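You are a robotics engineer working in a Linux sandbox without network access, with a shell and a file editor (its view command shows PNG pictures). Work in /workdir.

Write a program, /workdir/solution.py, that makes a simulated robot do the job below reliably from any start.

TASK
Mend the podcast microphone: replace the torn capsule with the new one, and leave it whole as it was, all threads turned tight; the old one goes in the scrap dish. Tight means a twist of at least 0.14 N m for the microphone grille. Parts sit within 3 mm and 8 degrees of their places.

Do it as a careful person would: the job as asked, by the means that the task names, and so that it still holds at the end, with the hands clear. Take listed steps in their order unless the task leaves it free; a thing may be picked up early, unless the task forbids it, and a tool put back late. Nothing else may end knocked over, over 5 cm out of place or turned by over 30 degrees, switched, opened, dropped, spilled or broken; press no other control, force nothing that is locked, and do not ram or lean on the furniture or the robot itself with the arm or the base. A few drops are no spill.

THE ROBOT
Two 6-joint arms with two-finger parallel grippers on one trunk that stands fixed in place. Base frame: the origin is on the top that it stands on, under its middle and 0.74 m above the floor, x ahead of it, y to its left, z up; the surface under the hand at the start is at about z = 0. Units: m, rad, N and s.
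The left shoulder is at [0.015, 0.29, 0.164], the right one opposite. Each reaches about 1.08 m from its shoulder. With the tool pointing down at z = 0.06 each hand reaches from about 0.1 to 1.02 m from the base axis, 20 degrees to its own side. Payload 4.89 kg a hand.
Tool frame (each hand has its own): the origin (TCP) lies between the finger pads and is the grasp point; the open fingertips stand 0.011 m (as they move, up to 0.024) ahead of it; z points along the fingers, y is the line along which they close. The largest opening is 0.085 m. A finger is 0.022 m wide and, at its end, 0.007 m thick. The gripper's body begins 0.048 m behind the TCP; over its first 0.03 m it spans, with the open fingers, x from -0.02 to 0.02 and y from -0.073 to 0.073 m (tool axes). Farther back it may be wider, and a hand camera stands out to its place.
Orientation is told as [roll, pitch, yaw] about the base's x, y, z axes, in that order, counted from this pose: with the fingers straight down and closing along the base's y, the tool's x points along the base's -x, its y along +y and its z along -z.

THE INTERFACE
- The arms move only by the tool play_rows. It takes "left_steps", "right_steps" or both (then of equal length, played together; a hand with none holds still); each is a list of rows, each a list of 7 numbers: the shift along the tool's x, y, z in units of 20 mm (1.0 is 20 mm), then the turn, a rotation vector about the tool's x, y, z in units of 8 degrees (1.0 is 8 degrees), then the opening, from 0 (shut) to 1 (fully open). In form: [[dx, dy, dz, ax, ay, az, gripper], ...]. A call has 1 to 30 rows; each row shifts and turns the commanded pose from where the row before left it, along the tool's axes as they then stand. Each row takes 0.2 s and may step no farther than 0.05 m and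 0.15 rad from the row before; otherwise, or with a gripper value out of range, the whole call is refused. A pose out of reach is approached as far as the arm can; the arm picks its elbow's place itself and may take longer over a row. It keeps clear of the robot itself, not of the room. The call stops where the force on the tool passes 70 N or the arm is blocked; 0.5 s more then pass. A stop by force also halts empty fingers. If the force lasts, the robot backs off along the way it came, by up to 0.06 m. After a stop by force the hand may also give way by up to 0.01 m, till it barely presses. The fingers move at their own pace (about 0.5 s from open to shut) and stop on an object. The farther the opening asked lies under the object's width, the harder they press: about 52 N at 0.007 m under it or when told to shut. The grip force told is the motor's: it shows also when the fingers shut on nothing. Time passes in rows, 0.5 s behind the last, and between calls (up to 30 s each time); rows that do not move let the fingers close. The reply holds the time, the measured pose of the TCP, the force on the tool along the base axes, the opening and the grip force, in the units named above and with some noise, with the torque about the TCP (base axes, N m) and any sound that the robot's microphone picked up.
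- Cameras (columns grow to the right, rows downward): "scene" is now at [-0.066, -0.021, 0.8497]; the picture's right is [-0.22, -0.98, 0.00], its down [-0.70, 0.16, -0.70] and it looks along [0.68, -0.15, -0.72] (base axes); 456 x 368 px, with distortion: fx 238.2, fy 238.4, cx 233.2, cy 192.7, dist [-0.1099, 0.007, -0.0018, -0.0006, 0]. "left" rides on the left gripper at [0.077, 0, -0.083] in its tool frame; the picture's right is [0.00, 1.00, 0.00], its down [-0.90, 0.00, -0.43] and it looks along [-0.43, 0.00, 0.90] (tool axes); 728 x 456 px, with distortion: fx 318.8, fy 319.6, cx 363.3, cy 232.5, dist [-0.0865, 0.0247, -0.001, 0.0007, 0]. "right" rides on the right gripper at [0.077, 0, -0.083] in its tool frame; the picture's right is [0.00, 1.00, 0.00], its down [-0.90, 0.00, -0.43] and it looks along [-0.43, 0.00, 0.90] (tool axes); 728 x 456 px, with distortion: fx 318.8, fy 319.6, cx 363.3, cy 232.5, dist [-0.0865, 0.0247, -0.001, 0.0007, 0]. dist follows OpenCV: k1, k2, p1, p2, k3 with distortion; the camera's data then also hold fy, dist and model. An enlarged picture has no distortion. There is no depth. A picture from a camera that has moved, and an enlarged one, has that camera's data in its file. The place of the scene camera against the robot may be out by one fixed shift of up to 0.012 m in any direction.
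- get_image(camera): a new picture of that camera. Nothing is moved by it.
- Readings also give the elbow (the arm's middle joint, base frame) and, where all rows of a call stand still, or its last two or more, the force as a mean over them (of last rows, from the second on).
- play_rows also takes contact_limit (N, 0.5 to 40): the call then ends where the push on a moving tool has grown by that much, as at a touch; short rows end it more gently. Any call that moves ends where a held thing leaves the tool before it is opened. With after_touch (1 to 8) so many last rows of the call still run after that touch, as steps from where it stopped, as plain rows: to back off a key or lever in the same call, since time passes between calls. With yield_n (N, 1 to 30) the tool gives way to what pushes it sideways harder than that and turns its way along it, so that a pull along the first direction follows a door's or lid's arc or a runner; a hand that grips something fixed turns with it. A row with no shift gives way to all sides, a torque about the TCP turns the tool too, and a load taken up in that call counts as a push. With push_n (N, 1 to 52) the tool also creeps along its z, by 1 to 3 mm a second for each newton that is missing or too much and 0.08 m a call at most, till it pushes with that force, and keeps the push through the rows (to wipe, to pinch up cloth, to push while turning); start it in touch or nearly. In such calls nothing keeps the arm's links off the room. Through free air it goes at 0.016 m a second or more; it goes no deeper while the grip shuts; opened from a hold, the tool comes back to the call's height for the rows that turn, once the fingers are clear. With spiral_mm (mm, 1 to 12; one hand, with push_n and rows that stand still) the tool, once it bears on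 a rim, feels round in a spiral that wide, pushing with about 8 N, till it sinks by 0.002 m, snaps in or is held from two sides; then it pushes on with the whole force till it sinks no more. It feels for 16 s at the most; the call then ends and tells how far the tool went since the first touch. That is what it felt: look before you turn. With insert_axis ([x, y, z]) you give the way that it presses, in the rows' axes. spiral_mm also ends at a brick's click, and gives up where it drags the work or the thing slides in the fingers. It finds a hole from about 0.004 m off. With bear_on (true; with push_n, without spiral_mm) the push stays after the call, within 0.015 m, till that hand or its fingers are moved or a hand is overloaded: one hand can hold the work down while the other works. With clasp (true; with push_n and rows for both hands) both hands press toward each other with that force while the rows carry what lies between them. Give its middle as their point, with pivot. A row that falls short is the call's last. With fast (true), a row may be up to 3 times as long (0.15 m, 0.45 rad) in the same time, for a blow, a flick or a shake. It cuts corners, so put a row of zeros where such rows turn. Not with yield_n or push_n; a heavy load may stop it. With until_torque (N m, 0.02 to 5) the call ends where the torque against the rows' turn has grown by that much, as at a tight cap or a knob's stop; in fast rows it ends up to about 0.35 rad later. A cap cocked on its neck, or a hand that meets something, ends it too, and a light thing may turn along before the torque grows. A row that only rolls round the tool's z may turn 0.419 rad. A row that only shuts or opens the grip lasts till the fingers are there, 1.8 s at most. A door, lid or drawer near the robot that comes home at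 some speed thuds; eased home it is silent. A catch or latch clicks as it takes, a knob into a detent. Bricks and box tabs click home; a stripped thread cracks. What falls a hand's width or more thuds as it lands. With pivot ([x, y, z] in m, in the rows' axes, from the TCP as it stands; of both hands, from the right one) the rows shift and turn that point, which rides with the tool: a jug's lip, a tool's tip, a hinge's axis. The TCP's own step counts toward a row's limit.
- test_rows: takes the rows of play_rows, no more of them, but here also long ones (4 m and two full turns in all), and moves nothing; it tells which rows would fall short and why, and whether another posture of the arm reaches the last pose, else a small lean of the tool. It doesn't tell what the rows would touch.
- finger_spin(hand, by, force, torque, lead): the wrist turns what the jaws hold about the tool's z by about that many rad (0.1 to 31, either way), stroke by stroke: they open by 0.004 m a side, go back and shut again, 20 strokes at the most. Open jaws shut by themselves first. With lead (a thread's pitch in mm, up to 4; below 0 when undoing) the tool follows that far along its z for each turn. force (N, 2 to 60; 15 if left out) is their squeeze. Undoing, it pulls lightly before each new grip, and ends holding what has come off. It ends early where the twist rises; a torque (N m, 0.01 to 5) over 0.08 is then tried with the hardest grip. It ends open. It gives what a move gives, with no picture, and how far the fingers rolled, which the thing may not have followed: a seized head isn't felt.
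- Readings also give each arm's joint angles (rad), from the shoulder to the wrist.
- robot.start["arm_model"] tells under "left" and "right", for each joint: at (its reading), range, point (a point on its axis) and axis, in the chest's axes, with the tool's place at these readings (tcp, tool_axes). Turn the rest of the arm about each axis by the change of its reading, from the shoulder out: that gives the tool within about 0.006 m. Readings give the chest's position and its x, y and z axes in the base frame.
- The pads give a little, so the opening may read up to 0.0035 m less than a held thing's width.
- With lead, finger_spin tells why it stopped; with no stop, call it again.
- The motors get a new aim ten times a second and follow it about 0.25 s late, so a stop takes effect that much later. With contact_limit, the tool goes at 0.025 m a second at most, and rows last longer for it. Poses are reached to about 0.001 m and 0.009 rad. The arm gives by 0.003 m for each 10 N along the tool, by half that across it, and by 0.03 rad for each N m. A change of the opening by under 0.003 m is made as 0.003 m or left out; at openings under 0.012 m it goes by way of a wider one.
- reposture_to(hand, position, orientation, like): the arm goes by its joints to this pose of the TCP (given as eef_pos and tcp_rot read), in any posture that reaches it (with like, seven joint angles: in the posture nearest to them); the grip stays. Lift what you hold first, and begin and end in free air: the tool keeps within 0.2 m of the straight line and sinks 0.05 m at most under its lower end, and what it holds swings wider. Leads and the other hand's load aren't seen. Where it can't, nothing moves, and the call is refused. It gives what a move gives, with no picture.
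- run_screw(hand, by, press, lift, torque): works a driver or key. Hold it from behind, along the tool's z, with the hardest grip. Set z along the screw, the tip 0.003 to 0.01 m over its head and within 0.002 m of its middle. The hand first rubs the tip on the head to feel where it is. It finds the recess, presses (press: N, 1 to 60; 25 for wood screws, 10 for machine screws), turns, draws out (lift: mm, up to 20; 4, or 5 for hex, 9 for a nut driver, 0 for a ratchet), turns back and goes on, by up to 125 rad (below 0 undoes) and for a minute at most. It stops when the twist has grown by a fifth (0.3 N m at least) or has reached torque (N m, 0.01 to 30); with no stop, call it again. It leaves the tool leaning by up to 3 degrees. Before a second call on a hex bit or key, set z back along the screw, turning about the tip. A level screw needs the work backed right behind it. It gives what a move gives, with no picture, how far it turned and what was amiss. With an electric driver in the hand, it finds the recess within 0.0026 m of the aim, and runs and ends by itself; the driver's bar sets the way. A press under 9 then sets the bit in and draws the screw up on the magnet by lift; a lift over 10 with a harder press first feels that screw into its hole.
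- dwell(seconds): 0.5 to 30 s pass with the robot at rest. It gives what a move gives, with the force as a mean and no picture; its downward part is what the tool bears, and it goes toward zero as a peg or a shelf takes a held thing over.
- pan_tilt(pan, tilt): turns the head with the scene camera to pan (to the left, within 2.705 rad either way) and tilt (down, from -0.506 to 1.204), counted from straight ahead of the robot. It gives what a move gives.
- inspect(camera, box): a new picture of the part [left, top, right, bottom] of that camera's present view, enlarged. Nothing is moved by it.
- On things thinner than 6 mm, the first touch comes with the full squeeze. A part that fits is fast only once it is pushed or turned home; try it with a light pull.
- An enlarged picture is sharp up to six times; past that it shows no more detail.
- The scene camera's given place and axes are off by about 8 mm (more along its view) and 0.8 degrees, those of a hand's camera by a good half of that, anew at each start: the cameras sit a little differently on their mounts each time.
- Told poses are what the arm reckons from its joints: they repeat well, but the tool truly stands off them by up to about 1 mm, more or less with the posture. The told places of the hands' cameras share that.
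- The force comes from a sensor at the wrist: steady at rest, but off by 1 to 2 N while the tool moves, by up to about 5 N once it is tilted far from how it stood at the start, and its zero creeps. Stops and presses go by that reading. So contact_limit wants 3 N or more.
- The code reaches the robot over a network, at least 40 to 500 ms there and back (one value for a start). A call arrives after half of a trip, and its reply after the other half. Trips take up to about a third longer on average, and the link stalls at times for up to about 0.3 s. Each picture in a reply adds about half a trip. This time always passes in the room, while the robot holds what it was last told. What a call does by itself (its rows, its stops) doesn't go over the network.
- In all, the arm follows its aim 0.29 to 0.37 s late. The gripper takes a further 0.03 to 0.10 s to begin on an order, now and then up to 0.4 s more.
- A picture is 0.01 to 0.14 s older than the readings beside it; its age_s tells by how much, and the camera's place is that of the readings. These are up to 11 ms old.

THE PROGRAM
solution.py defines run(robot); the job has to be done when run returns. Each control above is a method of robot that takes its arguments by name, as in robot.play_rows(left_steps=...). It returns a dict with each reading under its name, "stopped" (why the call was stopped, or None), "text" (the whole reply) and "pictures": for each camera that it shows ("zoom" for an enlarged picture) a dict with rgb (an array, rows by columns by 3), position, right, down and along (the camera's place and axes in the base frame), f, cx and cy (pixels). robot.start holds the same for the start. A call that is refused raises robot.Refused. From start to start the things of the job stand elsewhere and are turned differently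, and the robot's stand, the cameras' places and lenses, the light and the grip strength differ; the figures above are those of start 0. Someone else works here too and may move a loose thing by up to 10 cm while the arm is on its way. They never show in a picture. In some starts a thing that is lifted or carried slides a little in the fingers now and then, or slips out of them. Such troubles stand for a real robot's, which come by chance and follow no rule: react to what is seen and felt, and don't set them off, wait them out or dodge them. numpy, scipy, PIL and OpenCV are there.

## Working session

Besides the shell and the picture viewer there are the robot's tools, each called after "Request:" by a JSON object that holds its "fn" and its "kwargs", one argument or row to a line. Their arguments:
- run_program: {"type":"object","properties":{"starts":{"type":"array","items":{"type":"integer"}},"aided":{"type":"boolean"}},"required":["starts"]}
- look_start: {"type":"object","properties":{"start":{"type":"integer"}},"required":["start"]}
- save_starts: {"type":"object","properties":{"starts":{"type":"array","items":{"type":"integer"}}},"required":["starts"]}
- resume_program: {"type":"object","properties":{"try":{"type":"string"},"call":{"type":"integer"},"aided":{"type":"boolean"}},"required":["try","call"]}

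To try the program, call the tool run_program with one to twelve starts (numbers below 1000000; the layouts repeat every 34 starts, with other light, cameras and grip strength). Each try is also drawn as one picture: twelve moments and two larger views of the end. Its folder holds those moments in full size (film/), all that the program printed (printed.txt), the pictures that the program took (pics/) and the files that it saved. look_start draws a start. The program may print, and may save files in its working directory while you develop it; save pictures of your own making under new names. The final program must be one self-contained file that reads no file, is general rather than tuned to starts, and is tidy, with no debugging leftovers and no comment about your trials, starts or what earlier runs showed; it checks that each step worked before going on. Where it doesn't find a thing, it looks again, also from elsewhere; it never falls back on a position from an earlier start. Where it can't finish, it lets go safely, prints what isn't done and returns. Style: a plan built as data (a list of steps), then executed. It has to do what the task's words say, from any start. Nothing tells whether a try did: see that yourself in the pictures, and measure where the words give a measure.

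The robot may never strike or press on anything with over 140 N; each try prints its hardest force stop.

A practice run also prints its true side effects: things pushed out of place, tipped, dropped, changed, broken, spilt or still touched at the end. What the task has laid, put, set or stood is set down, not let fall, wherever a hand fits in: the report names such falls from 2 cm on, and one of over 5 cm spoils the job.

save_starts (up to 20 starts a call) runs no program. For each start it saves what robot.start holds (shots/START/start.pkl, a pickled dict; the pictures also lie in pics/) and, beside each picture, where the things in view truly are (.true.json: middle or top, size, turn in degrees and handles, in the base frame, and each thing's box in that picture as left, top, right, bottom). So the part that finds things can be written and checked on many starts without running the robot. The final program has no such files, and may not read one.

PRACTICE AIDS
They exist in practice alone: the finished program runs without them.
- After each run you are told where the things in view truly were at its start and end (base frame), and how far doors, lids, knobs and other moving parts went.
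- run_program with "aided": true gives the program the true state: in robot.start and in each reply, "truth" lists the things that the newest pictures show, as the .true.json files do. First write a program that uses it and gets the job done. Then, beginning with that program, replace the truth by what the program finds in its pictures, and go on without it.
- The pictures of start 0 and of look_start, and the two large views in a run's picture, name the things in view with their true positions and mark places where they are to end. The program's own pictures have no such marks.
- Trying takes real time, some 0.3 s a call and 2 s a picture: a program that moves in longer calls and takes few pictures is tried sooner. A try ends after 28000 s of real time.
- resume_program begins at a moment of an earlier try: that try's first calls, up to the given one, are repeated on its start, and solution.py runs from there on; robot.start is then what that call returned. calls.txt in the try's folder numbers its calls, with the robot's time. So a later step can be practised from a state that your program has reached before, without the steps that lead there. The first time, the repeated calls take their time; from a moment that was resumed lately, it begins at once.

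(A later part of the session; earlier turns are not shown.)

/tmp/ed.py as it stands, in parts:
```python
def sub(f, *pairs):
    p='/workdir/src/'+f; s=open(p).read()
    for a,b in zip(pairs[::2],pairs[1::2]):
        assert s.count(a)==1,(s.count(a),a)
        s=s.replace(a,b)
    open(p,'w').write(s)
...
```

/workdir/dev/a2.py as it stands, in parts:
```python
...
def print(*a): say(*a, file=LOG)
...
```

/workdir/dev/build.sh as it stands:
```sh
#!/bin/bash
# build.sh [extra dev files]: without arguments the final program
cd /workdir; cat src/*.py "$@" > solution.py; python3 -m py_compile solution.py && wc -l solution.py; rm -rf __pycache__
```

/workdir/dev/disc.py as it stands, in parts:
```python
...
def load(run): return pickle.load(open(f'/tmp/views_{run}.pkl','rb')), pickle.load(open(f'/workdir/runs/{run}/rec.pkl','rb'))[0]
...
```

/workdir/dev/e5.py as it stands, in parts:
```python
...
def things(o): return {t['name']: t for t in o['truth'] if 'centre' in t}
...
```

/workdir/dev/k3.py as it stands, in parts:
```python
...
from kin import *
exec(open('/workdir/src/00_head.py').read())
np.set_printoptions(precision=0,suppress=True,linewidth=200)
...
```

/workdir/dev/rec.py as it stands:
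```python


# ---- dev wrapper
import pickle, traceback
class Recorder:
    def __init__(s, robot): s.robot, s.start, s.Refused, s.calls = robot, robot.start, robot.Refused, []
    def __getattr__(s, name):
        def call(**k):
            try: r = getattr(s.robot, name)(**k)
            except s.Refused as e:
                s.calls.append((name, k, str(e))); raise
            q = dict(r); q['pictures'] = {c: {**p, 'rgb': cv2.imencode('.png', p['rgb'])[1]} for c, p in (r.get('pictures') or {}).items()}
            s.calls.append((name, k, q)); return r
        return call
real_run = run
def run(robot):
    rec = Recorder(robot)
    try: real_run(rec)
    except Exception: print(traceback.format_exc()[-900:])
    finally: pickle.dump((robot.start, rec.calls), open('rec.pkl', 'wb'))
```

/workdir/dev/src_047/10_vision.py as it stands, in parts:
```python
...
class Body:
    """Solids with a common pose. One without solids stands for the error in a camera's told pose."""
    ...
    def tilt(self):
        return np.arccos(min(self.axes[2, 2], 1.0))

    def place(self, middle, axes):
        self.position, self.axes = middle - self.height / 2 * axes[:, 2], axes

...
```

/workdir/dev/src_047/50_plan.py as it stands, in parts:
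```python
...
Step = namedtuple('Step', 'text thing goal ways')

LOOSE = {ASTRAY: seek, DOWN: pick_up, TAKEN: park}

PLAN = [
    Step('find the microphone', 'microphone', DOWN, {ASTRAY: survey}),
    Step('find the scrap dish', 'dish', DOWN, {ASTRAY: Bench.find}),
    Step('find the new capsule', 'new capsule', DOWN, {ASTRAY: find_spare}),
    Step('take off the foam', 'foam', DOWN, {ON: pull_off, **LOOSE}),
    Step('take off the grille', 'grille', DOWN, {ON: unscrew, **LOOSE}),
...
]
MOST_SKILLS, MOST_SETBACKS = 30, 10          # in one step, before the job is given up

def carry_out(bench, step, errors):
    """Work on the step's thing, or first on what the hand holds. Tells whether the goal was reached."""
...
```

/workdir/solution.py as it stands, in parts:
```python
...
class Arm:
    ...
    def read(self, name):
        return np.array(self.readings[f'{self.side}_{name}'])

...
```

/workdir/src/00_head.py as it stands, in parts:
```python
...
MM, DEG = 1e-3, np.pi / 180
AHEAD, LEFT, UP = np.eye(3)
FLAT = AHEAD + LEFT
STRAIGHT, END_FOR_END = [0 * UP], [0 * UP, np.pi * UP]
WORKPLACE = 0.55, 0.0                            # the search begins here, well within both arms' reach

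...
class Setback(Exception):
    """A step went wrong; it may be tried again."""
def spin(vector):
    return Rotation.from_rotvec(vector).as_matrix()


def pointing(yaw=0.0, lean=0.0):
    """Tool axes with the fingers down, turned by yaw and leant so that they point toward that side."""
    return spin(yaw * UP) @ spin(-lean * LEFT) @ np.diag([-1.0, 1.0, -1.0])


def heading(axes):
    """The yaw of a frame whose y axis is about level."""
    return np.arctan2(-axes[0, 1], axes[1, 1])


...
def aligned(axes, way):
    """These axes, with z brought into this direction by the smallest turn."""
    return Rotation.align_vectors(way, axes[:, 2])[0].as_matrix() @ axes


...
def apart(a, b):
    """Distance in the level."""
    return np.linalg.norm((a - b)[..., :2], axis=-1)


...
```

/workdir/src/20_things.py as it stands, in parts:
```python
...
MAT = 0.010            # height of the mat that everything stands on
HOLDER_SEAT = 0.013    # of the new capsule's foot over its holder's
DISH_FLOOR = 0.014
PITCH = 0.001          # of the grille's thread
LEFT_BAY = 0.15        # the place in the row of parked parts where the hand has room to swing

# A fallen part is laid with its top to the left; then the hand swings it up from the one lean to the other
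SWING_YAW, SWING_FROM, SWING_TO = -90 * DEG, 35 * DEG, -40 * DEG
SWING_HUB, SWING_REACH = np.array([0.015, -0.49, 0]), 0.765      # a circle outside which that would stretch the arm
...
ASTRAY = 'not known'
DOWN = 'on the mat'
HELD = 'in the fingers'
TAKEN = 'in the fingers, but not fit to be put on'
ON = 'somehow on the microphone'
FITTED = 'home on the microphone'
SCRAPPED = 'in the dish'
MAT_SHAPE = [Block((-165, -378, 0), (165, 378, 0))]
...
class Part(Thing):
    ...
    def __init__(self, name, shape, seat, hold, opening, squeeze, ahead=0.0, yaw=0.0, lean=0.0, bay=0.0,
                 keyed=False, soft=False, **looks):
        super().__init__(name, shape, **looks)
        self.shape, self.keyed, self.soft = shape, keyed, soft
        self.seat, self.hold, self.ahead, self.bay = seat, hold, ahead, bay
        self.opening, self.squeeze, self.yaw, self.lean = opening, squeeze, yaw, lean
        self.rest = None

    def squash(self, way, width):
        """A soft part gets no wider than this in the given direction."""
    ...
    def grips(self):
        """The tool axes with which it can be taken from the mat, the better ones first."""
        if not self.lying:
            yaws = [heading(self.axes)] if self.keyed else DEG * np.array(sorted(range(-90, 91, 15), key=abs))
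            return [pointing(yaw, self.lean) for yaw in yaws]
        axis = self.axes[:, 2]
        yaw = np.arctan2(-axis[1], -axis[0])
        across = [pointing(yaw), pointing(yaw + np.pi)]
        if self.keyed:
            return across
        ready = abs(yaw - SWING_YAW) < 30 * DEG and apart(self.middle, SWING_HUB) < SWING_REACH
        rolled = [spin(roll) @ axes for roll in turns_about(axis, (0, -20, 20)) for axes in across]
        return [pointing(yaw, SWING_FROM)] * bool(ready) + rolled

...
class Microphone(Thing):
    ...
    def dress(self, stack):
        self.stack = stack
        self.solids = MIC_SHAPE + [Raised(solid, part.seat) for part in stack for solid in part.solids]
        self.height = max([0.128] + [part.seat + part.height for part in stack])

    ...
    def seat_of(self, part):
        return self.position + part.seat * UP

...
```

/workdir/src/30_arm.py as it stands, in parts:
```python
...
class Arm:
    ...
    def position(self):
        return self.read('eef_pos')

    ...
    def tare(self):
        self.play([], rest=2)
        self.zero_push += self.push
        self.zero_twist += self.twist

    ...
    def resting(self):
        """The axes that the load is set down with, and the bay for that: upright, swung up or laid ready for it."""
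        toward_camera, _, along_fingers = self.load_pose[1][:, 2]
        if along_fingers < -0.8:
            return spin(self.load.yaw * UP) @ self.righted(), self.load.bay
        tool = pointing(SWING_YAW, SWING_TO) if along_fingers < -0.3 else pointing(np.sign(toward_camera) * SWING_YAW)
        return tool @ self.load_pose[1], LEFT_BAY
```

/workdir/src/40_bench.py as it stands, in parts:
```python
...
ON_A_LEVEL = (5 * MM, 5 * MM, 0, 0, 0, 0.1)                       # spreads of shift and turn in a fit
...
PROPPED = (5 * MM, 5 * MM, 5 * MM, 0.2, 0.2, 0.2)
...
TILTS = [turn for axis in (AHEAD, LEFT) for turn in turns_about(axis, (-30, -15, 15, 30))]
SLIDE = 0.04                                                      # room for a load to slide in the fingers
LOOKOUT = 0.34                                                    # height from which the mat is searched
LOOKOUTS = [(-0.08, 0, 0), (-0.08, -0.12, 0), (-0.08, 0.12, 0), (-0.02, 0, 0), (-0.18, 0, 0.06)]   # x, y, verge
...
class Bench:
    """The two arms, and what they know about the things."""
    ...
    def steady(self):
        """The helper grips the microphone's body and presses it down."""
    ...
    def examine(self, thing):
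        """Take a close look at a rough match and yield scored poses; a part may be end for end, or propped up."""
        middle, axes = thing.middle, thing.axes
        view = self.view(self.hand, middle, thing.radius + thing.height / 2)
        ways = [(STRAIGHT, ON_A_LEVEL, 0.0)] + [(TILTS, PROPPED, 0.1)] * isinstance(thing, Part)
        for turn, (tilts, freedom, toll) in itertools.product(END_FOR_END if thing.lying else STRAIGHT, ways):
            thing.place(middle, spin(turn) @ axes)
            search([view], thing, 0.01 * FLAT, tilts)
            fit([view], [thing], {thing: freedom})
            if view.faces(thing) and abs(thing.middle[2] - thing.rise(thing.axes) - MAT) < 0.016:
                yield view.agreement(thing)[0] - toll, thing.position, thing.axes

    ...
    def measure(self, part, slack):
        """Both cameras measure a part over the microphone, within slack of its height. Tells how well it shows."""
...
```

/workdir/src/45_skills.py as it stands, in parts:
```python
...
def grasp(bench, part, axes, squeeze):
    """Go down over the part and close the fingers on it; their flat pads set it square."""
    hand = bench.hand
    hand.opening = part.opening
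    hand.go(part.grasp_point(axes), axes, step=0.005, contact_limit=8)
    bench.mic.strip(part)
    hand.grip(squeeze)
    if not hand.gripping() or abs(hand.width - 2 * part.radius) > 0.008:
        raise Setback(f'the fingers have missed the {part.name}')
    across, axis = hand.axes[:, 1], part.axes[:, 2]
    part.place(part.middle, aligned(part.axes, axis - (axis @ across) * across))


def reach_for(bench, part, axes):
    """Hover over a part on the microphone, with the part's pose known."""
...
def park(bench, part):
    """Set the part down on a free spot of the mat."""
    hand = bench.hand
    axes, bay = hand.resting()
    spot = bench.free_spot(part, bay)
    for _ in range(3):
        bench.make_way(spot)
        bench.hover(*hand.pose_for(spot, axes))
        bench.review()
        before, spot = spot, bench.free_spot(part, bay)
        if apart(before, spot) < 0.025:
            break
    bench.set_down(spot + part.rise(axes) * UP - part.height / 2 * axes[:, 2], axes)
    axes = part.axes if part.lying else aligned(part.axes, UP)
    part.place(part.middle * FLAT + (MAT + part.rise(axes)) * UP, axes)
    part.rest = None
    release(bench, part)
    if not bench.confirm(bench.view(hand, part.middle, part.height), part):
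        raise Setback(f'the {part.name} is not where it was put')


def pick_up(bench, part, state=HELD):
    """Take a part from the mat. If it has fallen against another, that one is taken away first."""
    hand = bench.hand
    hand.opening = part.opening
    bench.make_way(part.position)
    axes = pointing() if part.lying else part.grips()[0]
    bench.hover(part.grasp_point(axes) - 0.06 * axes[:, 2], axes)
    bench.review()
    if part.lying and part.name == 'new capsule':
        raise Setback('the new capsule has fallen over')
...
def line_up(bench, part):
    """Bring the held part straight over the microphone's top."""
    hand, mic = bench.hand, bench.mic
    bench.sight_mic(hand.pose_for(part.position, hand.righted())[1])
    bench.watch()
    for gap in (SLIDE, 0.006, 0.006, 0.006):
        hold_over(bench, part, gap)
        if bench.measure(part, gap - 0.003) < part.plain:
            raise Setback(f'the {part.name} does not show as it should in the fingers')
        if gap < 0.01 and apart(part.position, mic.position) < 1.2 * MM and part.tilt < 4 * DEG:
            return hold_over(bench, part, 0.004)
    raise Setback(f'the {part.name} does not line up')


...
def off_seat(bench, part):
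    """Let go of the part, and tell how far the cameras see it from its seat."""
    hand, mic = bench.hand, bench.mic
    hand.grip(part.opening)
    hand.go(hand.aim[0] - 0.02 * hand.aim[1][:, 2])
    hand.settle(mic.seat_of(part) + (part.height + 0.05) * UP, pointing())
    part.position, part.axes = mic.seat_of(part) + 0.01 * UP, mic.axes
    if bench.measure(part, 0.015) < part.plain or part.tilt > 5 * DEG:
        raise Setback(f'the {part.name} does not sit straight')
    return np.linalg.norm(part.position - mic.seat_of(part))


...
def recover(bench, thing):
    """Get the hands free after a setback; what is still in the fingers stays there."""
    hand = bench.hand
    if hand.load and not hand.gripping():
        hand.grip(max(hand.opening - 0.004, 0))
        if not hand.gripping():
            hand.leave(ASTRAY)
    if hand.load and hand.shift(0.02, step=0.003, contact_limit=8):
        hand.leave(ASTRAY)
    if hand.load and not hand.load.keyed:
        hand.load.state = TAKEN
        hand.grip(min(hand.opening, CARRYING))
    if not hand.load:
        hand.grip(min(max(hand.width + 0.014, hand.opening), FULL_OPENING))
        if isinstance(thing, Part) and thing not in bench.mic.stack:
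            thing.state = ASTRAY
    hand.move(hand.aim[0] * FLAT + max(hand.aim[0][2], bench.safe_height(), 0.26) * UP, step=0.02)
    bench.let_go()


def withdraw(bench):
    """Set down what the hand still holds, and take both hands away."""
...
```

View /tmp/s.png

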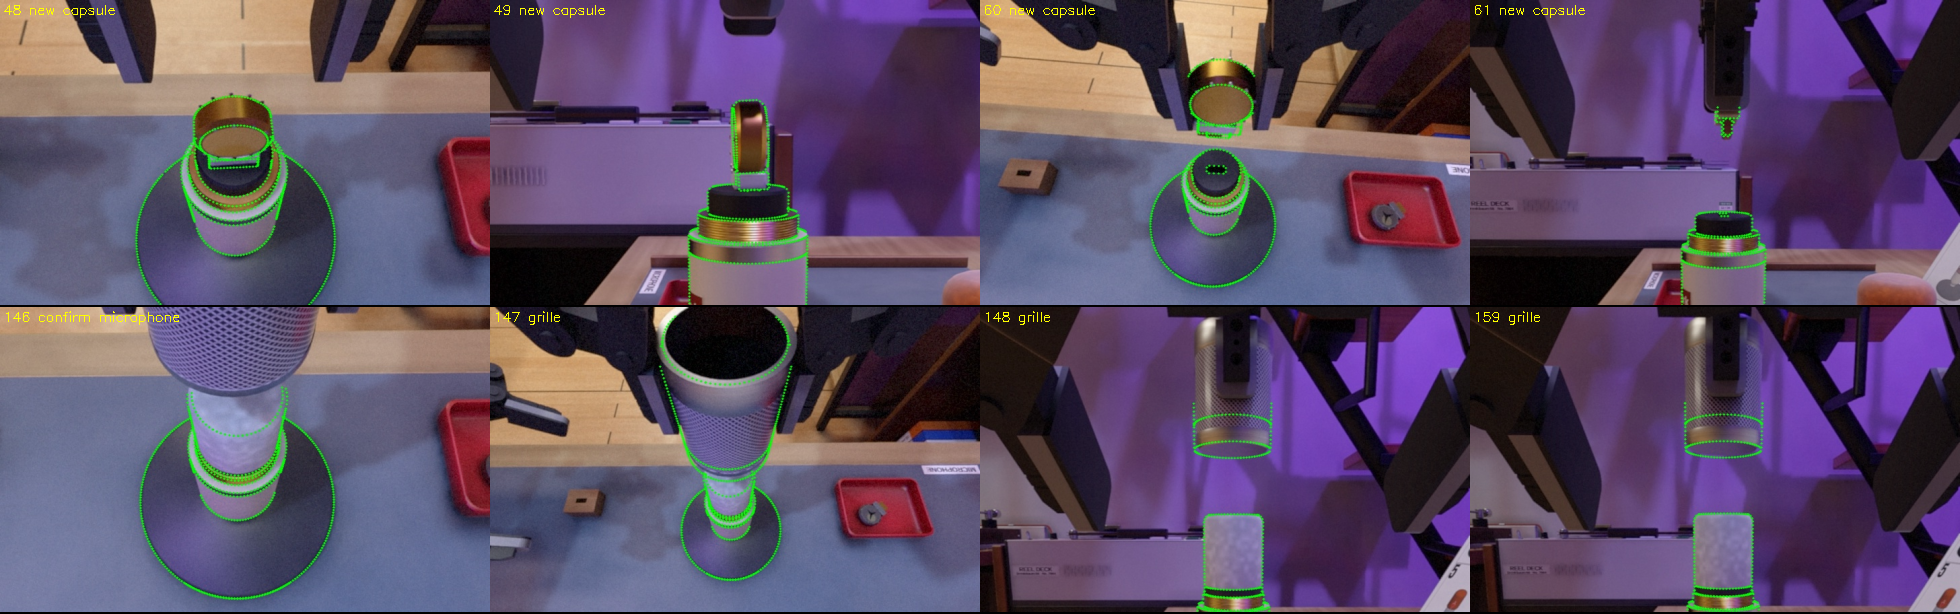

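```bash
cd /workdir; grep -E '#(42[5-9]|44[6-9]|450|47[3-6]|49[6-9]|50[0-2]) ' /tmp/log_050_start99.txt | cut -c1-135; cat > dev/dropmoves.py <<'E'
import pickle,glob,numpy as np,sys,os
for f in sorted(glob.glob('/workdir/runs/0[2-5]*/rec.pkl')):
    d=os.path.dirname(f)
    if 'left the fingers' not in open(d+'/printed.txt').read() or 'experiment' in open(d+'/solution.py').read(): continue
    start,calls=pickle.load(open(f,'rb'))
    rows=[(i,k,r) for i,(nm,k,r) in enumerate(calls,1) if nm=='play_rows' and isinstance(r,dict) and 'right_steps' in k]
    for j in range(1,len(rows)-3):
        (i0,k0,r0),(i,k,r)=rows[j-1:j+1]
        if r0['right_gripper_force']>0.4 and all(x[2]['right_gripper_force']<0.4 for x in rows[j:j+3]) and k['right_steps'][-1][6]*0.085<r0['right_gripper_width']+0.002 and abs(rows[j+1][1]['right_steps'][-1][6]-k['right_steps'][-1][6])<1e-6:
            s=np.array(k['right_steps'][0]); print(d[-12:],i,'g',r0['right_gripper_force'],'w',r0['right_gripper_width'],'z',r0['right_eef_pos'][2],'->',r['right_eef_pos'][2],'row mm',(s[:3]*20).round(),'deg',(s[3:6]*8).round(),len(k['right_steps']),(r['stopped'] or '')[:7])
E
python3 dev/dropmoves.py
```

```text
   . #426 t674.4 r n13 [0.4423, -0.1122, 0.055] [-0.009, -0.002, -0.518] F [0.1, 0.9, 0.4] Tz 0.0 w 0.0619 g 0.0  
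   . #427 t675.6 r n1 [0.4423, -0.1123, 0.0552] [-0.009, -0.002, -0.518] F [-0.04, 0.73, 0.59] Tz 0.0 w 0.0473 g 30.2  
   . #428 t676.9 r n2 [0.4426, -0.1123, 0.0746] [-0.009, -0.002, -0.518] F [-0.3, 0.7, -1.7] Tz -0.01 w 0.0473 g 29.6  
   . #429 t678.3 r n7 [0.4426, -0.1116, 0.1749] [-0.002, -0.007, -0.518] F [-0.4, 1.0, -0.7] Tz -0.01 w 0.0424 g 0.0  row 4 (right hand
   . #447 t702.6 r n13 [0.4409, -0.112, 0.0539] [-0.002, 0.002, -0.527] F [0.3, 0.4, 0.1] Tz -0.01 w 0.0624 g 0.1  
   . #448 t703.9 r n1 [0.4409, -0.112, 0.0539] [-0.002, 0.002, -0.527] F [0.2, 0.71, 0.05] Tz -0.01 w 0.0473 g 29.5  
   . #449 t705.1 r n2 [0.4405, -0.113, 0.0742] [-0.002, 0.002, -0.527] F [0.5, 0.7, -1.3] Tz -0.02 w 0.0473 g 29.1  
   . #450 t706.7 r n7 [0.441, -0.1124, 0.1862] [0.003, -0.002, -0.527] F [0.2, 1.0, -0.6] Tz -0.01 w 0.042 g 0.1  row 5 (right hand): t
   . #473 t745.3 r n1 [0.4672, -0.1762, 0.0459] [-0.005, 0.004, 1.759] F [0.5, 0.6, 0.16] Tz 0.01 w 0.0473 g 29.4  
   . #474 t746.5 r n2 [0.467, -0.1761, 0.0661] [-0.007, 0.003, 1.759] F [0.1, 0.6, -1.0] Tz -0.02 w 0.0473 g 29.6  
   . #475 t749.5 l n11 [0.6351, 0.3545, 0.4275] [0.002, -0.014, -1.564] F [0.6, -0.3, -0.4] Tz 0.02 w 0.0853 g 0.1  
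   . #476 t751.2 r n7 [0.4667, -0.1761, 0.1919] [-0.003, 0.002, 1.759] F [0.6, 0.0, -0.2] Tz -0.01 w 0.0424 g 0.0  row 5 (right hand): 
   . #497 t787.8 r n13 [0.4725, -0.2189, 0.0541] [0.0, 0.009, 0.522] F [0.5, 0.1, -0.1] Tz 0.01 w 0.0624 g 0.1  
   . #498 t789.1 r n1 [0.4725, -0.2189, 0.0543] [0.0, 0.007, 0.522] F [0.65, 0.12, 0.14] Tz -0.01 w 0.0473 g 29.2  
   . #499 t790.3 r n2 [0.4723, -0.2189, 0.0741] [0.0, 0.009, 0.523] F [0.4, 0.5, -1.1] Tz -0.03 w 0.0473 g 29.5  
   . #500 t792.5 r n7 [0.4729, -0.2181, 0.2626] [0.0, 0.007, 0.522] F [0.1, 0.2, -1.3] Tz -0.01 w 0.0473 g 29.6  
   . #501 t794.8 r n7 [0.5877, -0.11, 0.2606] [-0.009, 0.014, -0.002] F [0.4, 0.2, -0.8] Tz 0.0 w 0.0473 g 29.3  
   . #502 t796.0 r n2 [0.5863, -0.1107, 0.2632] [-0.002, 0.005, -0.002] F [1.0, 1.0, -1.5] Tz -0.01 w 0.0473 g 29.2  
/025_start12 90 g 24.4 w 0.0476 z 0.1691 -> 0.2427 row mm [ -0.   0. -10.] deg [0. 0. 0.] 8 stopped
/025_start12 439 g 8.9 w 0.0589 z 0.2384 -> 0.249 row mm [ 0.  0. -3.] deg [0. 0. 0.] 7 stopped
/025_start26 247 g 30.9 w 0.0473 z 0.0743 -> 0.2025 row mm [ -0.  -0. -29.] deg [0. 0. 0.] 6 stopped
/025_start30 51 g 1.5 w 0.05 z 0.2509 -> 0.2461 row mm [10. 13.  0.] deg [ 0. -0.  8.] 12 
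/028_start30 99 g 25.1 w 0.0472 z 0.1693 -> 0.2285 row mm [  0.  -0. -10.] deg [0. 0. 0.] 8 stopped
/028_start37 107 g 25.7 w 0.0474 z 0.2421 -> 0.2618 row mm [  0.   0. -20.] deg [0. 0. 0.] 1 
/028_start42 248 g 19.8 w 0.0471 z 0.0739 -> 0.186 row mm [ -0.   0. -27.] deg [0. 0. 0.] 7 stopped
/048_start75 107 g 23.3 w 0.0471 z 0.167 -> 0.2353 row mm [ -0.   0. -11.] deg [0. 0. 0.] 8 stopped
/048_start76 386 g 6.4 w 0.0485 z 0.2615 -> 0.273 row mm [ -0.  -0. -10.] deg [0. 0. 0.] 2 
/049_start81 52 g 20.8 w 0.0548 z 0.2342 -> 0.2718 row mm [-0. -0. -9.] deg [0. 0. 0.] 5 stopped
/049_start81 358 g 1.6 w 0.0567 z 0.2695 -> 0.0831 row mm [-0. -0. 27.] deg [0. 0. 0.] 8 stopped
/050_start99 429 g 29.6 w 0.0473 z 0.0746 -> 0.1749 row mm [ -0.   0. -27.] deg [0. 0. 0.] 7 stopped
/050_start99 450 g 29.1 w 0.0473 z 0.0742 -> 0.1862 row mm [ -0.   0. -27.] deg [0. 0. 0.] 7 stopped
/050_start99 476 g 29.6 w 0.0473 z 0.0661 -> 0.1919 row mm [ -0.  -0. -27.] deg [0. 0. 0.] 7 stopped
```

```bash
cd /workdir; cp -r src dev/src_050; python3 - <<'E'
exec(open('/workdir/dev/ed.py').read())
sub('00_head.py', '''STRAIGHT, END_FOR_END = [0 * UP], [0 * UP, np.pi * UP]
''', '''STRAIGHT = [0 * UP]                              # as a list of turns to try
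''')
sub('20_things.py', '''ON = 'somehow on the microphone'
''', '''AMISS = 'in the fingers, but it is not clear how'
ON = 'somehow on the microphone'
''', '''# A fallen part is laid with its top to the left; then the hand swings it up from the one lean to the other
''', '''# A fallen part is laid with its top to the left; then the hand swings it up from the one lean to the other.
# The same swing lays down a part that stands on its head.
''', '''        self.rest = None

''', '''        self.play = min(self.height - hold - ahead + 0.018, SLIDE)       # how far it can slide and still be held
        self.rest = None

''', '''LEFT_BAY = 0.15 ''', '''SLIDE = 0.04           # room for a load to slide in the fingers
LEFT_BAY = 0.15 ''', '''        axis = self.axes[:, 2]
        yaw = np.arctan2(-axis[1], -axis[0])
''', '''        if self.tilt > 135 * DEG:
            return [pointing(yaw * DEG, SWING_FROM) for yaw in (90, 60, 120, -90, -60, 30, -30, 0)]
        axis = self.axes[:, 2]
        yaw = np.arctan2(-axis[1], -axis[0])
''', "return np.arccos(min(self.axes[2, 2], 1.0))" if False else "HOLDER_SEAT = 0.013 ", "HOLDER_SEAT = 0.013 ")
sub('10_vision.py', "return np.arccos(min(self.axes[2, 2], 1.0))", "return np.arccos(np.clip(self.axes[2, 2], -1, 1))")
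sub('30_arm.py', '''        """The axes that the load is set down with, and the bay for that: upright, swung up or laid ready for it."""
''', '''        """The axes that the load is set down with, and the bay for that: upright, swung or laid ready for a swing."""
''', '''        tool = pointing(SWING_YAW, SWING_TO) if along_fingers < -0.3 else pointing(np.sign(toward_camera) * SWING_YAW)
        return tool @ self.load_pose[1], LEFT_BAY
''', '''        if abs(along_fingers) > 0.3:
            return pointing(SWING_YAW, SWING_TO) @ self.load_pose[1], LEFT_BAY
        return pointing(np.sign(toward_camera) * SWING_YAW) @ self.load_pose[1], LEFT_BAY
''')
sub('40_bench.py', '''SLIDE = 0.04                                                      # room for a load to slide in the fingers
''', '', '''        ways = [(STRAIGHT, ON_A_LEVEL, 0.0)] + [(TILTS, PROPPED, 0.1)] * isinstance(thing, Part)
        for turn, (tilts, freedom, toll) in itertools.product(END_FOR_END if thing.lying else STRAIGHT, ways):
            thing.place(middle, spin(turn) @ axes)
''', '''        ends, ways = [axes], [(STRAIGHT, ON_A_LEVEL, 0.0)]
        if isinstance(thing, Part):
            ends.append(axes @ spin(np.pi * AHEAD))
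            ways.append((TILTS, PROPPED, 0.1))
        for axes, (tilts, freedom, toll) in itertools.product(ends, ways):
            thing.place(middle, axes)
''')
sub('45_skills.py', '''    hand = bench.hand
    reach_for(bench, capsule, pointing())
    bench.steady()
    reach_for(bench, capsule, pointing())
    hand.tare()
    grasp(bench, capsule, pointing(heading(capsule.axes)), capsule.squeeze)
''', '''    hand, axes = bench.hand, pointing(0, capsule.lean)
    reach_for(bench, capsule, axes)
    bench.steady()
    reach_for(bench, capsule, axes)
    hand.tare()
    grasp(bench, capsule, pointing(heading(capsule.axes), capsule.lean), capsule.squeeze)
''', '''    axes = part.axes if part.lying else aligned(part.axes, UP)
''', '''    axes = aligned(part.axes, part.axes[:, 2] * FLAT if part.lying else UP)
''', '''def pick_up(bench, part, state=HELD):
''', '''def put_aside(bench, part):
    """Park a part that is not held as it should be, so that it is looked at afresh."""
    park(bench, part)
    part.state = ASTRAY


def pick_up(bench, part, state=HELD):
''', '''    for gap in (SLIDE, 0.006, 0.006, 0.006):
''', '''    for gap in (part.play, 0.006, 0.006, 0.006):
''', '''    """Let go of the part, and tell how far the cameras see it from its seat."""
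''', '''    """Let go of the part, see that it sits straight and in the middle, and tell how far over its seat it is."""
''', '''    if bench.measure(part, 0.015) < part.plain or part.tilt > 5 * DEG:
        raise Setback(f'the {part.name} does not sit straight')
    return np.linalg.norm(part.position - mic.seat_of(part))
''', '''    if bench.measure(part, 0.015) < part.plain or part.tilt > 5 * DEG or apart(part.position, mic.position) > 3 * MM:
        raise Setback(f'the {part.name} does not sit straight')
    return abs(part.position[2] - mic.seat_of(part)[2])
''', '''        hand.load.state = TAKEN
''', '''        hand.load.state = AMISS
''')
sub('50_plan.py', 'TAKEN: park}', 'TAKEN: park, AMISS: put_aside}', 'MOST_SKILLS, MOST_SETBACKS = 30, 10 ', 'MOST_SKILLS, MOST_SETBACKS = 40, 12 ')
E
grep -n 'END_FOR_END\|SLIDE' src/* | cut -c1-130; cat dev/exp_lie.py; cat dev/get.sh; awk '/== plug_in new capsule t343/,/== seek/' /tmp/log_050_start99.txt | grep -v '>' | sed -n '5,30p' | cut -c1-130
```

```text
src/20_things.py:9:SLIDE = 0.04           # room for a load to slide in the fingers
src/20_things.py:100:        self.play = min(self.height - hold - ahead + 0.018, SLIDE)       # how far it can slide and still be 
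src/40_bench.py:74:        return max(tops, default=0.2) + hang + SLIDE
src/40_bench.py:94:        if hand.lower(foot[2], 3) > SLIDE:
src/45_skills.py:102:    foam.position = hand.position - (foam.hold + SLIDE / 2) * UP
src/45_skills.py:103:    lift_clear(bench, foam, SLIDE / 2 + 0.005)


# ---- experiment
def knock(bench, part, rng):
    hand = bench.hand
    bench.stand_by()
    for _ in range(3):
        a = rng.uniform(0, 2 * np.pi); d = np.array([np.cos(a), np.sin(a), 0])
        p = part.position * FLAT + (part.top + 0.014) * UP
        hand.opening = 0.0
        bench.travel(p - (part.radius + 0.022) * d + 0.03 * UP, pointing())
        hand.move(p - (part.radius + 0.022) * d)
        hand.move(p + rng.uniform(0.0, 0.012) * d, step=0.02, rest=1)
        hand.move(hand.aim[0] * FLAT + 0.25 * UP, rest=1)
        t = truth_of(bench, part)
        if not t or t['tilt'] > 30: break
        part.position = np.array([*t['centre'][:2], MAT])
    print('KNOCKED', part.name, t and (np.round((t['centre'] - bench.mic.position) * 1e3).tolist(), t['tilt']))

def truth_of(bench, part):
    name = {'pop screen': 'inner pop screen', 'grille': 'microphone grille', 'foam': 'foam windscreen'}[part.name]
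    return next((t for t in bench.hand.readings['truth'] if t['name'] == name and 'centre' in t), None)

def run(robot):
    bench, errors = Bench(robot), (Setback, robot.Refused)
    rng = np.random.default_rng(int(robot.start['pictures']['right']['rgb'].sum()))
    if not all(carry_out(bench, step, errors) for step in PLAN[:6]): return
    for name in ('pop screen', 'pop screen', None, 'grille', 'grille', 'foam'):
        if not name:
            if not carry_out(bench, PLAN[8], errors): return print('FAILED put on')
            continue
        part = bench.things[name]
        knock(bench, part, rng); t0 = bench.hand.readings['time']
        ok = carry_out(bench, Step('get', name, HELD, LOOSE), errors)
        t = truth_of(bench, part)
        print('   ->', ok, round(bench.hand.readings['time'] - t0), 's, tilt', t and t['tilt'])
        if not ok or not t or t['tilt'] > 30: return
        part.state = TAKEN
        carry_out(bench, Step('park', name, DOWN, LOOSE), errors)
#!/bin/bash
cd /workdir; (cat dev/exp_get.py; echo "WHICH = '$1'") > /tmp/exp_get.py; dev/build.sh /tmp/exp_get.py dev/rec.py
   . #196 t353.7 l n12 [0.586, 0.0231, 0.1808] [0.005, -0.969, -1.569] F [0.8, -1.6, 1.4] Tz -0.02 w 0.0853 g 0.0  
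   . #197 t354.9 r n2 [0.5814, -0.1146, 0.2165] [-0.007, -0.51, 0.073] F [-0.6, 0.0, -0.4] Tz 0.02 w 0.0288 g 60.8  
   . #198 t356.2 r n2 [0.5806, -0.1146, 0.2161] [0.002, -0.52, 0.07] F [0.1, 0.7, 0.0] Tz -0.05 w 0.0288 g 60.4  
   . #201 t359.4 r n3 [0.5803, -0.1148, 0.1823] [0.011, -0.518, 0.065] F [-0.6, 0.5, 0.1] Tz -0.04 w 0.0288 g 60.6  
   . #204 t363.3 r n2 [0.58, -0.1146, 0.1802] [0.03, -0.52, 0.056] F [-0.9, 0.1, 0.1] Tz 0.0 w 0.0288 g 60.0  
   . #205 t364.5 r n2 [0.5811, -0.1146, 0.1808] [0.021, -0.51, 0.068] F [-0.8, 0.1, -0.1] Tz -0.01 w 0.0288 g 60.4  
   . #206 t365.7 r n2 [0.5811, -0.1146, 0.1809] [0.021, -0.51, 0.068] F [-0.91, 0.13, -0.01] Tz -0.01 w 0.0288 g 60.4  
   . #207 t366.9 r n2 [0.5812, -0.1149, 0.1797] [0.021, -0.51, 0.068] F [-1.2, 0.2, 0.3] Tz -0.02 w 0.0288 g 60.7  
   . #208 t368.2 r n2 [0.5811, -0.1149, 0.1795] [0.03, -0.52, 0.056] F [-0.6, 0.1, -0.4] Tz -0.01 w 0.0288 g 60.3  
   . #209 t369.6 r n4 [0.5814, -0.1145, 0.1749] [0.03, -0.52, 0.056] F [-1.1, 0.1, -0.3] Tz -0.01 w 0.0288 g 60.6  row 3 (right ha
   . #210 t371.0 r n3 [0.581, -0.1146, 0.169] [0.03, -0.52, 0.056] F [-0.6, 0.4, 1.0] Tz -0.03 w 0.0288 g 60.6  row 3 (right hand)
   . #211 t372.5 r n3 [0.5811, -0.1146, 0.1688] [0.028, -0.523, 0.056] F [-0.67, 0.16, 5.71] Tz -0.01 w 0.0288 g 60.8  
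   . #212 t373.9 r n3 [0.581, -0.1145, 0.1686] [0.028, -0.527, 0.056] F [-2.16, -0.29, 12.01] Tz -0.04 w 0.0288 g 60.1  
   . #213 t375.4 r n3 [0.5809, -0.1145, 0.1685] [0.028, -0.531, 0.056] F [-2.73, -0.57, 18.15] Tz -0.04 w 0.0288 g 60.1  
   . #214 t376.8 r n3 [0.581, -0.1146, 0.1685] [0.029, -0.535, 0.054] F [-2.94, -0.76, 24.13] Tz -0.05 w 0.0288 g 61.0  
   . #215 t378.2 r n3 [0.5812, -0.1144, 0.1681] [0.033, -0.54, 0.052] F [-3.27, -0.89, 28.18] Tz -0.04 w 0.0288 g 60.6  
   . #216 t379.6 r n3 [0.5808, -0.1139, 0.1653] [0.037, -0.544, 0.049] F [-3.39, -1.52, 29.73] Tz -0.04 w 0.0288 g 60.6 snap 
   . #217 t381.1 r n3 [0.581, -0.1139, 0.1655] [0.033, -0.52, 0.051] F [-1.42, 0.24, -5.95] Tz -0.14 w 0.0288 g 60.1  
   . #218 t382.5 r n3 [0.5816, -0.114, 0.1657] [0.031, -0.518, 0.054] F [-2.47, -0.28, -12.68] Tz -0.06 w 0.0288 g 60.3  
   . #219 t383.9 r n3 [0.5812, -0.1142, 0.1655] [0.031, -0.522, 0.054] F [-3.47, -1.61, 0.47] Tz -0.08 w 0.0288 g 60.5  
   . #220 t385.2 r n1 [0.5813, -0.1141, 0.1625] [0.032, -0.523, 0.054] F [-1.0, 0.2, 0.25] Tz -0.02 w 0.0437 g 0.1  
   . #221 t386.2 r n1 [0.5709, -0.1156, 0.1796] [0.032, -0.523, 0.054] F [-0.8, 0.5, -0.4] Tz -0.03 w 0.0437 g 0.0  
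   . #222 t388.2 r n6 [0.5873, -0.1135, 0.2217] [0.0, 0.002, 0.0] F [0.3, 0.7, 0.3] Tz 0.0 w 0.0437 g 0.0  
   . #223 t389.6 r n2 [0.5875, -0.114, 0.2218] [0.0, 0.0, 0.0] F [0.0, 1.0, 0.0] Tz 0.0 w 0.0437 g 0.1  
!! Setback in the step "plug in the new capsule": the new capsule sits 2.1 mm from its place.
   . #226 t393.4 r n1 [0.5885, -0.1143, 0.2227] [0.0, 0.0, 0.0] F [0.01, 0.92, -0.17] Tz -0.01 w 0.0575 g 0.0  
```

```bash
cd /workdir; cat dev/exp_get.py; grep -E '#(48[2-9]) ' /tmp/log_050_start99.txt | cut -c1-110; awk 'length>120{print FILENAME": "FNR": "length}' src/*
```

```text
# ---- experiment
STATES = {'043_start121': {'name': 'grille', 'things': {'torn capsule': ([0.55, 0.0, 0.01], [[1.0, 0.0, 0.0], [0.0, 1.0, 0.0], [0.0, 0.0, 1.0]], 'somehow on the microphone'), 'new capsule': ([0.6206754855920359, 0.185410840870153, 0.023], [[0.9999918028805448, 0.004048971686484309, 0.0], [-0.00404897168648431, 0.9999918028805449, 0.0], [0.0, 0.0, 0.9999999999999998]], 'on the mat'), 'pop screen': ([0.5933173673395773, -0.01632768217989457, 0.12806726121468542], [[0.9985205302848924, -0.054376011251066295, 0.0], [0.054376011251066274, 0.9985205302848925, 0.0], [0.0, 0.0, 0.9999999999999993]], 'home on the microphone'), 'grille': ([0.4693016790272341, -0.037294644566343335, 0.033999999999999996], [[1.7005782667593215e-16, 0.6429926288538206, 0.7658723648491644], [-1.4277304424355388e-16, 0.7658723648491647, -0.6429926288538206], [-0.9999999999999992, 0.0, 2.2204460492503114e-16]], 'not known'), 'foam': ([0.44137829723015515, -0.16262017595753564, 0.010000000000000002], [[0.49868129471676936, -0.8667854211392837, 4.8148320975316086e-23], [0.8667854211392836, 0.49868129471676936, 5.1712703108670604e-20], [-1.5943296990598715e-18, -1.8014212432571043e-18, 0.9999999999999969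]], 'on the mat'), 'microphone': ([0.593442886261298, -0.016297598486446855, 0.009999999999999995], [[0.9985193106682723, -0.054398402757416246, 0.0], [0.05439840275741622, 0.9985193106682724, 0.0], [0.0, 0.0, 0.9999999999999989]], 'on the mat'), 'dish': ([0.6135083646198578, -0.2136471083694392, 0.010000000000000005], [[0.9994143429561976, -0.03421945489676618, 0.0], [0.03421945489676618, 0.9994143429561975, 0.0], [0.0, 0.0, 0.9999999999999983]], 'on the mat'), 'holder': ([0.6206754855920359, 0.185410840870153, 0.009999999999999998], [[0.9999918028805448, 0.004048971686484309, 0.0], [-0.00404897168648431, 0.9999918028805449, 0.0], [0.0, 0.0, 0.9999999999999998]], 'on the mat')}, 'stack': ['torn capsule', 'pop screen'], 'mount': [[-0.002224475648506367, 0.002273796891697003, -0.006484399940859669], [[0.9999967588024298, 0.0011592788477446027, -0.0022668165316656547], [-0.0011502515478344667, 0.999991419713817, 0.0039796256257888345], [0.0022714105775410087, -0.003977005317811724, 0.9999895120063462]]]}, '043_start104': {'name': 'grille', 'things': {'torn capsule': ([0.55, 0.0, 0.01], [[1.0, 0.0, 0.0], [0.0, 1.0, 0.0], [0.0, 0.0, 1.0]], 'somehow on the microphone'), 'new capsule': ([0.6213316151884478, 0.1855329543333554, 0.023], [[0.9999453486422172, 0.010454651060412889, 0.0], [-0.01045465106041289, 0.9999453486422172, 0.0], [0.0, 0.0, 0.9999999999999998]], 'on the mat'), 'pop screen': ([0.5924817119848247, -0.014225164068524828, 0.12790948208903052], [[0.9999438415815829, 0.010597815013790712, 0.0], [-0.010597815013790715, 0.9999438415815829, 0.0], [0.0, 0.0, 0.9999999999999991]], 'home on the microphone'), 'grille': ([0.44985069287282164, -0.019874470301908014, 0.010000000000000002], [[-0.009446219907983465, -0.9999553834694067, -2.0728406946221412e-19], [0.9999553834694059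, -0.009446219907983576, 8.038125332194372e-20], [-1.289601964247048e-16, 2.9373083863053386e-16, 0.9999999999999981]], 'on the mat'), 'foam': ([0.4475533753654324, -0.11994765159743033, 0.010000000000000002], [[0.9999999903477712, 0.00013894048703597922, -2.0766985576589897e-37], [-0.0001389404870358927, 0.9999999903477719, -1.9125367352389532e-35], [-3.3939857126782446e-19, -1.3022063223228496e-18, 0.999999999999997]], 'on the mat'), 'microphone': ([0.593576236119018, -0.01584010099331186, 0.009999999999999995], [[0.999944130634556, 0.010570506586829176, 0.0], [-0.010570506586829178, 0.9999441306345561, 0.0], [0.0, 0.0, 0.9999999999999989]], 'on the mat'), 'dish': ([0.6119017631814275, -0.21202658598032212, 0.010000000000000002], [[0.9999338648167294, -0.011500695312658193, 0.0], [0.011500695312658208, 0.9999338648167305, 0.0], [0.0, 0.0, 0.9999999999999971]], 'on the mat'), 'holder': ([0.6213316151884478, 0.1855329543333554, 0.009999999999999998], [[0.9999453486422172, 0.010454651060412889, 0.0], [-0.01045465106041289, 0.9999453486422172, 0.0], [0.0, 0.0, 0.9999999999999998]], 'on the mat')}, 'stack': ['torn capsule', 'pop screen'], 'mount': [[-0.00013546120366872934, -8.46512225351117e-05, -0.009010741903129811], [[0.9999699536348423, -0.0028860433630380814, 0.007194621688275624], [0.0028553683239093968, 0.9999868058784813, 0.004270238949635146], [-0.007206850856341972, -0.004249567349605142, 0.9999650006265594]]]}, '043_start133': {'name': 'foam', 'things': {'torn capsule': ([0.55, 0.0, 0.01], [[1.0, 0.0, 0.0], [0.0, 1.0, 0.0], [0.0, 0.0, 1.0]], 'somehow on the microphone'), 'new capsule': ([0.6178652149821666, 0.08553454161386523, 0.023], [[0.9999501384923121, -0.009986016683651861, 0.0], [0.009986016683651856, 0.9999501384923121, 0.0], [0.0, 0.0, 0.9999999999999998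]], 'on the mat'), 'pop screen': ([0.5902175220374796, -0.11619461530870222, 0.1279098116584085], [[0.9999250157148217, 0.012245935967224583, 0.0], [-0.012245935967224572, 0.9999250157148221, 0.0], [0.0, 0.0, 0.999999999999999]], 'home on the microphone'), 'grille': ([0.4539359485705063, -0.09097967121483012, 0.010000000000000002], [[0.002312986427896837, -0.9999973250433126, 1.2929282765176404e-35], [0.9999973250433131, 0.0023129864278968004, 1.5202509948636529e-33], [2.851798937256864e-17, -1.0958927480273777e-16, 0.9999999999999988]], 'on the mat'), 'foam': ([0.399, -0.128, 0.01], [[0.9999999999227424, -1.2430421961897313e-05, 0.0], [1.243042196189731e-05, 0.9999999999227424, 0.0], [0.0, 0.0, 0.9999999999999988]], 'on the mat'), 'microphone': ([0.5887882921229203, -0.11558689041131003, 0.009999999999999995], [[0.9999255904333774, 0.012198917839725962, 0.0], [-0.012198917839725954, 0.9999255904333779, 0.0], [0.0, 0.0, 0.9999999999999987]], 'on the mat'), 'dish': ([0.609274059930883, -0.3115424018961471, 0.010000000000000004], [[0.9966906046351076, -0.08128861317617334, 0.0], [0.08128861317617328, 0.9966906046351085, 0.0], [0.0, 0.0, 0.9999999999999981]], 'on the mat'), 'holder': ([0.6178652149821666, 0.08553454161386523, 0.009999999999999998], [[0.9999501384923121, -0.009986016683651861, 0.0], [0.009986016683651856, 0.9999501384923121, 0.0], [0.0, 0.0, 0.9999999999999998]], 'on the mat')}, 'stack': ['torn capsule', 'pop screen'], 'mount': [[0.004863971344675009, 0.001124507589109329, -0.0004211015642370014], [[0.9999869153432824, -0.002344437184585056, 0.004546730310231586], [0.002369264592529691, 0.9999822719343341, -0.0054628199986336], [-0.00453384246716059, 0.005473520926645023, 0.9999747421015935]]]}, '043_start59': {'name': 'pop screen', 'things': {'torn capsule':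 ([0.55, 0.0, 0.01], [[1.0, 0.0, 0.0], [0.0, 1.0, 0.0], [0.0, 0.0, 1.0]], 'somehow on the microphone'), 'new capsule': ([0.6198601016090058, 0.2359503998090845, 0.022999999999999996], [[0.999983851591388, 0.005683005934686533, 0.0], [-0.0056830059346865336, 0.9999838515913878, 0.0], [0.0, 0.0, 1.0]], 'on the mat'), 'pop screen': ([0.44492022522598995, 0.17942820296889533, 0.010000000000000002], [[0.9999577553006329, 0.009191714427568996, 1.2666738948732875e-19], [-0.00919171442756899, 0.999957755300633, 1.29245728344391e-21], [-5.763391007732695e-19, -1.1231101723899286e-18, 0.999999999999999]], 'on the mat'), 'grille': ([0.4466211708474449, 0.030045471787296513, 0.010000000000000002], [[-0.9977038761412462, -0.06772721412204048, -2.1852990920320323e-19], [0.06772721412204047, -0.9977038761412461, -6.103082136856887e-19], [-9.959447304277527e-18, -1.4392523743707011e-18, 0.9999999999999991]], 'on the mat'), 'foam': ([0.44590813192542045, -0.0706608619846329, 0.010000000000000002], [[0.9999693666031038, -0.007827250819154594, -1.1225795239911393e-35], [0.007827250819154615, 0.9999693666031041, -4.7088746831830316e-35], [1.0629294770977168e-18, -1.4929496252292026e-18, 0.9999999999999994]], 'on the mat'), 'microphone': ([0.5906458242597349, 0.03459437868546634, 0.009999999999999995], [[0.9999999893129929, 0.00014619854233260179, 0.0], [-0.00014619854233260179, 0.9999999893129929, 0.0], [0.0, 0.0, 0.9999999999999994]], 'on the mat'), 'dish': ([0.6079269578642799, -0.16316942768068435, 0.010000000000000002], [[0.9999995120928777, -0.0009878329850370128, 0.0], [0.0009878329850370124, 0.9999995120928779, 0.0], [0.0, 0.0, 0.999999999999999]], 'on the mat'), 'holder': ([0.6198601016090058, 0.2359503998090845, 0.009999999999999997], [[0.999983851591388, 0.005683005934686533, 0.0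], [-0.0056830059346865336, 0.9999838515913878, 0.0], [0.0, 0.0, 1.0]], 'on the mat')}, 'stack': ['torn capsule'], 'mount': [[-0.002307882663934074, 0.0026925972083303626, 0.002458994663646951], [[0.999993381940869, -0.0006499687185531039, 0.003579611030302446], [0.0006531530469864247, 0.9999993919999374, -0.0008884767037348428], [-0.0035790313718341254, 0.0008908088575949496, 0.999993198473879]]]}}
def run(robot):
    class W:
        Refused = robot.Refused
        start = dict(robot.start, pictures={s: robot.get_image(camera=s)['pictures'][s] for s in ('left', 'right')})
        def __getattr__(s, name): return getattr(robot, name)
    bench, errors, state = Bench(W()), (Setback, robot.Refused), STATES[WHICH]
    for n, (p, a, s) in state['things'].items():
        t = bench.things[n]; t.position, t.axes, t.state = np.array(p), np.array(a), s
    bench.mic.dress([bench.things[n] for n in state['stack']])
    bench.mat = Body(MAT_SHAPE, bench.mic.position + [-0.066, 0, 0])
    bench.hand.mount.position, bench.hand.mount.axes = map(np.array, state['mount'])
    name = state['name']; t0 = bench.hand.readings['time']
    ok = carry_out(bench, Step('get', name, HELD, LOOSE), errors)
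    print(ok, round(bench.hand.readings['time'] - t0), [(t['name'], t['centre'], t['tilt']) for t in bench.hand.readings['truth'] if name in t['name'] and 'centre' in t], bench.hand.position)
   . #482 t757.6 r n1 [0.4667, -0.1761, 0.1919] [-0.002, 0.002, 1.759] F [0.85, -0.04, -0.25] Tz -0.01 w 0.038
   . #483 t758.6 r n1 [0.4667, -0.1761, 0.1919] [-0.002, 0.002, 1.759] F [0.89, -0.03, -0.27] Tz -0.02 w 0.038
   . #484 t759.9 r n1 [0.4667, -0.1761, 0.1919] [-0.002, 0.002, 1.759] F [0.88, -0.03, -0.28] Tz -0.01 w 0.052
   . #485 t761.5 r n4 [0.4663, -0.1765, 0.26] [-0.002, 0.002, 1.759] F [0.7, 0.1, -1.0] Tz -0.02 w 0.0525 g 0.
   . #486 t765.1 r n14 [0.4666, -0.1772, 0.2273] [-0.002, 0.003, 0.003] F [0.3, 0.7, -0.1] Tz -0.01 w 0.0624 g
   . #487 t766.4 r n2 [0.4664, -0.1772, 0.2284] [0.007, -0.005, -0.006] F [0.6, 0.6, -0.2] Tz -0.01 w 0.0624 g
```

```bash
cd /workdir; cat > dev/mkresume.py <<'E'
"""mkresume.py RUN OV STEP [python edits]: builds a harness that goes on with the plan from the state at that overlay"""
import sys,pickle,subprocess
run,ov,step=sys.argv[1],int(sys.argv[2]),int(sys.argv[3]); extra=sys.argv[4] if len(sys.argv)>4 else 'pass'
V=[v for v in pickle.load(open(f'/tmp/views_{run}.pkl','rb')) if v['ov']<=ov]
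S=dict(things={n:(p.tolist(),a.tolist(),s) for n,(p,a,s) in V[-1]['things'].items()},stack=V[-1]['stack'],
       mounts={v['side']:[m.tolist() for m in v['mount']] for v in V})
open('/tmp/exp_res.py','w').write(f'''

# ---- experiment
STATE = {S!r}
def run(robot):
    class W:
        Refused = robot.Refused
        start = dict(robot.start, pictures={{s: robot.get_image(camera=s)['pictures'][s] for s in ('left', 'right')}})
        def __getattr__(s, name): return getattr(robot, name)
    bench, errors = Bench(W()), (Setback, robot.Refused)
    T = bench.things
    for n, (p, a, s) in STATE['things'].items():
        T[n].position, T[n].axes, T[n].state = np.array(p), np.array(a), s
    bench.mic.dress([T[n] for n in STATE['stack']])
    bench.mat = Body(MAT_SHAPE, bench.mic.position + [-0.066, 0, 0])
    for arm in (bench.hand, bench.helper): arm.mount.position, arm.mount.axes = map(np.array, STATE['mounts'][arm.side])
    {extra}
    print([carry_out(bench, step, errors) for step in PLAN[{step}:]]); withdraw(bench)
''')
subprocess.run(['dev/build.sh','/tmp/exp_res.py','dev/rec.py'])
E
cat > dev/exp_flip.py <<'E'


# ---- experiment
def tilt_of(bench, part):
    name = {'pop screen': 'inner pop screen', 'grille': 'microphone grille', 'foam': 'foam windscreen'}[part.name]
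    return next((t['tilt'] for t in bench.hand.readings['truth'] if t['name'] == name and 'centre' in t), None)

def run(robot):
    bench, errors = Bench(robot), (Setback, robot.Refused)
    if not all(carry_out(bench, step, errors) for step in PLAN[:6]): return
    for name, step in (('pop screen', 8), ('grille', 9), ('foam', 10)):
        part = bench.things[name]
        part.place(part.middle, part.axes @ spin(np.pi * AHEAD)); t0 = bench.hand.readings['time']
        for _ in range(2):
            part.state, plain, part.plain = DOWN, part.plain, 0.1
            try:
                pick_up(bench, part); park(bench, part)
            except Setback as e:
                print('injection', e); recover(bench, part)
            part.plain = plain
        print('FLIPPED', name, tilt_of(bench, part), round(bench.hand.readings['time'] - t0), 's'); t0 = bench.hand.readings['time']
        part.state, part.rest = ASTRAY, None
        ok = carry_out(bench, Step('get', name, HELD, LOOSE), errors)
        print('   ->', ok, round(bench.hand.readings['time'] - t0), 's, tilt', tilt_of(bench, part))
        if not ok: return
        if step == 8: carry_out(bench, PLAN[step], errors)
        else:
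            part.state = TAKEN; carry_out(bench, Step('park', name, DOWN, LOOSE), errors)
E
python3 dev/mkresume.py 050_start99 145 9
```

```text
1461 solution.py
```

Request:
{"fn": "resume_program", "kwargs": {
  "try": "050_start99",
  "call": 485,
  "aided": true
}}

```text
start 99: the program ran to its end; ended at 1105 s after 196 calls; force stops 0; side effects: none; picture: runs/051_start99/film.png
truly, at the start (base frame, m): foam windscreen middle [0.59, -0.115, 0.164], turned 90.0 degrees; new capsule middle [0.62, 0.085, 0.045], turned 90.0 degrees; microphone grille middle [0.59, -0.115, 0.153], turned 90.0 degrees; scrap dish top [0.61, -0.315, 0.014], turned 90.0 degrees; microphone leaflet middle [0.239, -0.202, 0.133], turned 91.0 degrees; scrap dish middle [0.61, -0.315, 0.021], turned 90.0 degrees; podcast microphone middle [0.59, -0.115, 0.074], turned 90.0 degrees
truly, at the end (base frame, m): inner pop screen middle [0.587, -0.113, 0.153], turned 98.0 degrees; foam windscreen middle [0.587, -0.114, 0.164], turned 76.0 degrees; microphone grille middle [0.587, -0.113, 0.153], turned -103.0 degrees; torn capsule middle [0.604, -0.304, 0.02], turned -150.0 degrees; scrap dish top [0.61, -0.315, 0.014], turned 90.0 degrees; podcast microphone middle [0.587, -0.113, 0.074], turned 92.0 degrees; podcast microphone tray middle [0.52, -0.115, 0.016], turned 90.0 degrees; scrap dish middle [0.61, -0.315, 0.021], turned 90.0 degrees; microphone leaflet middle [0.239, -0.202, 0.133], turned 91.0 degrees
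Setback in the step "screw on the grille": the grille does not show as it should in the fingers.
[True, True]
```

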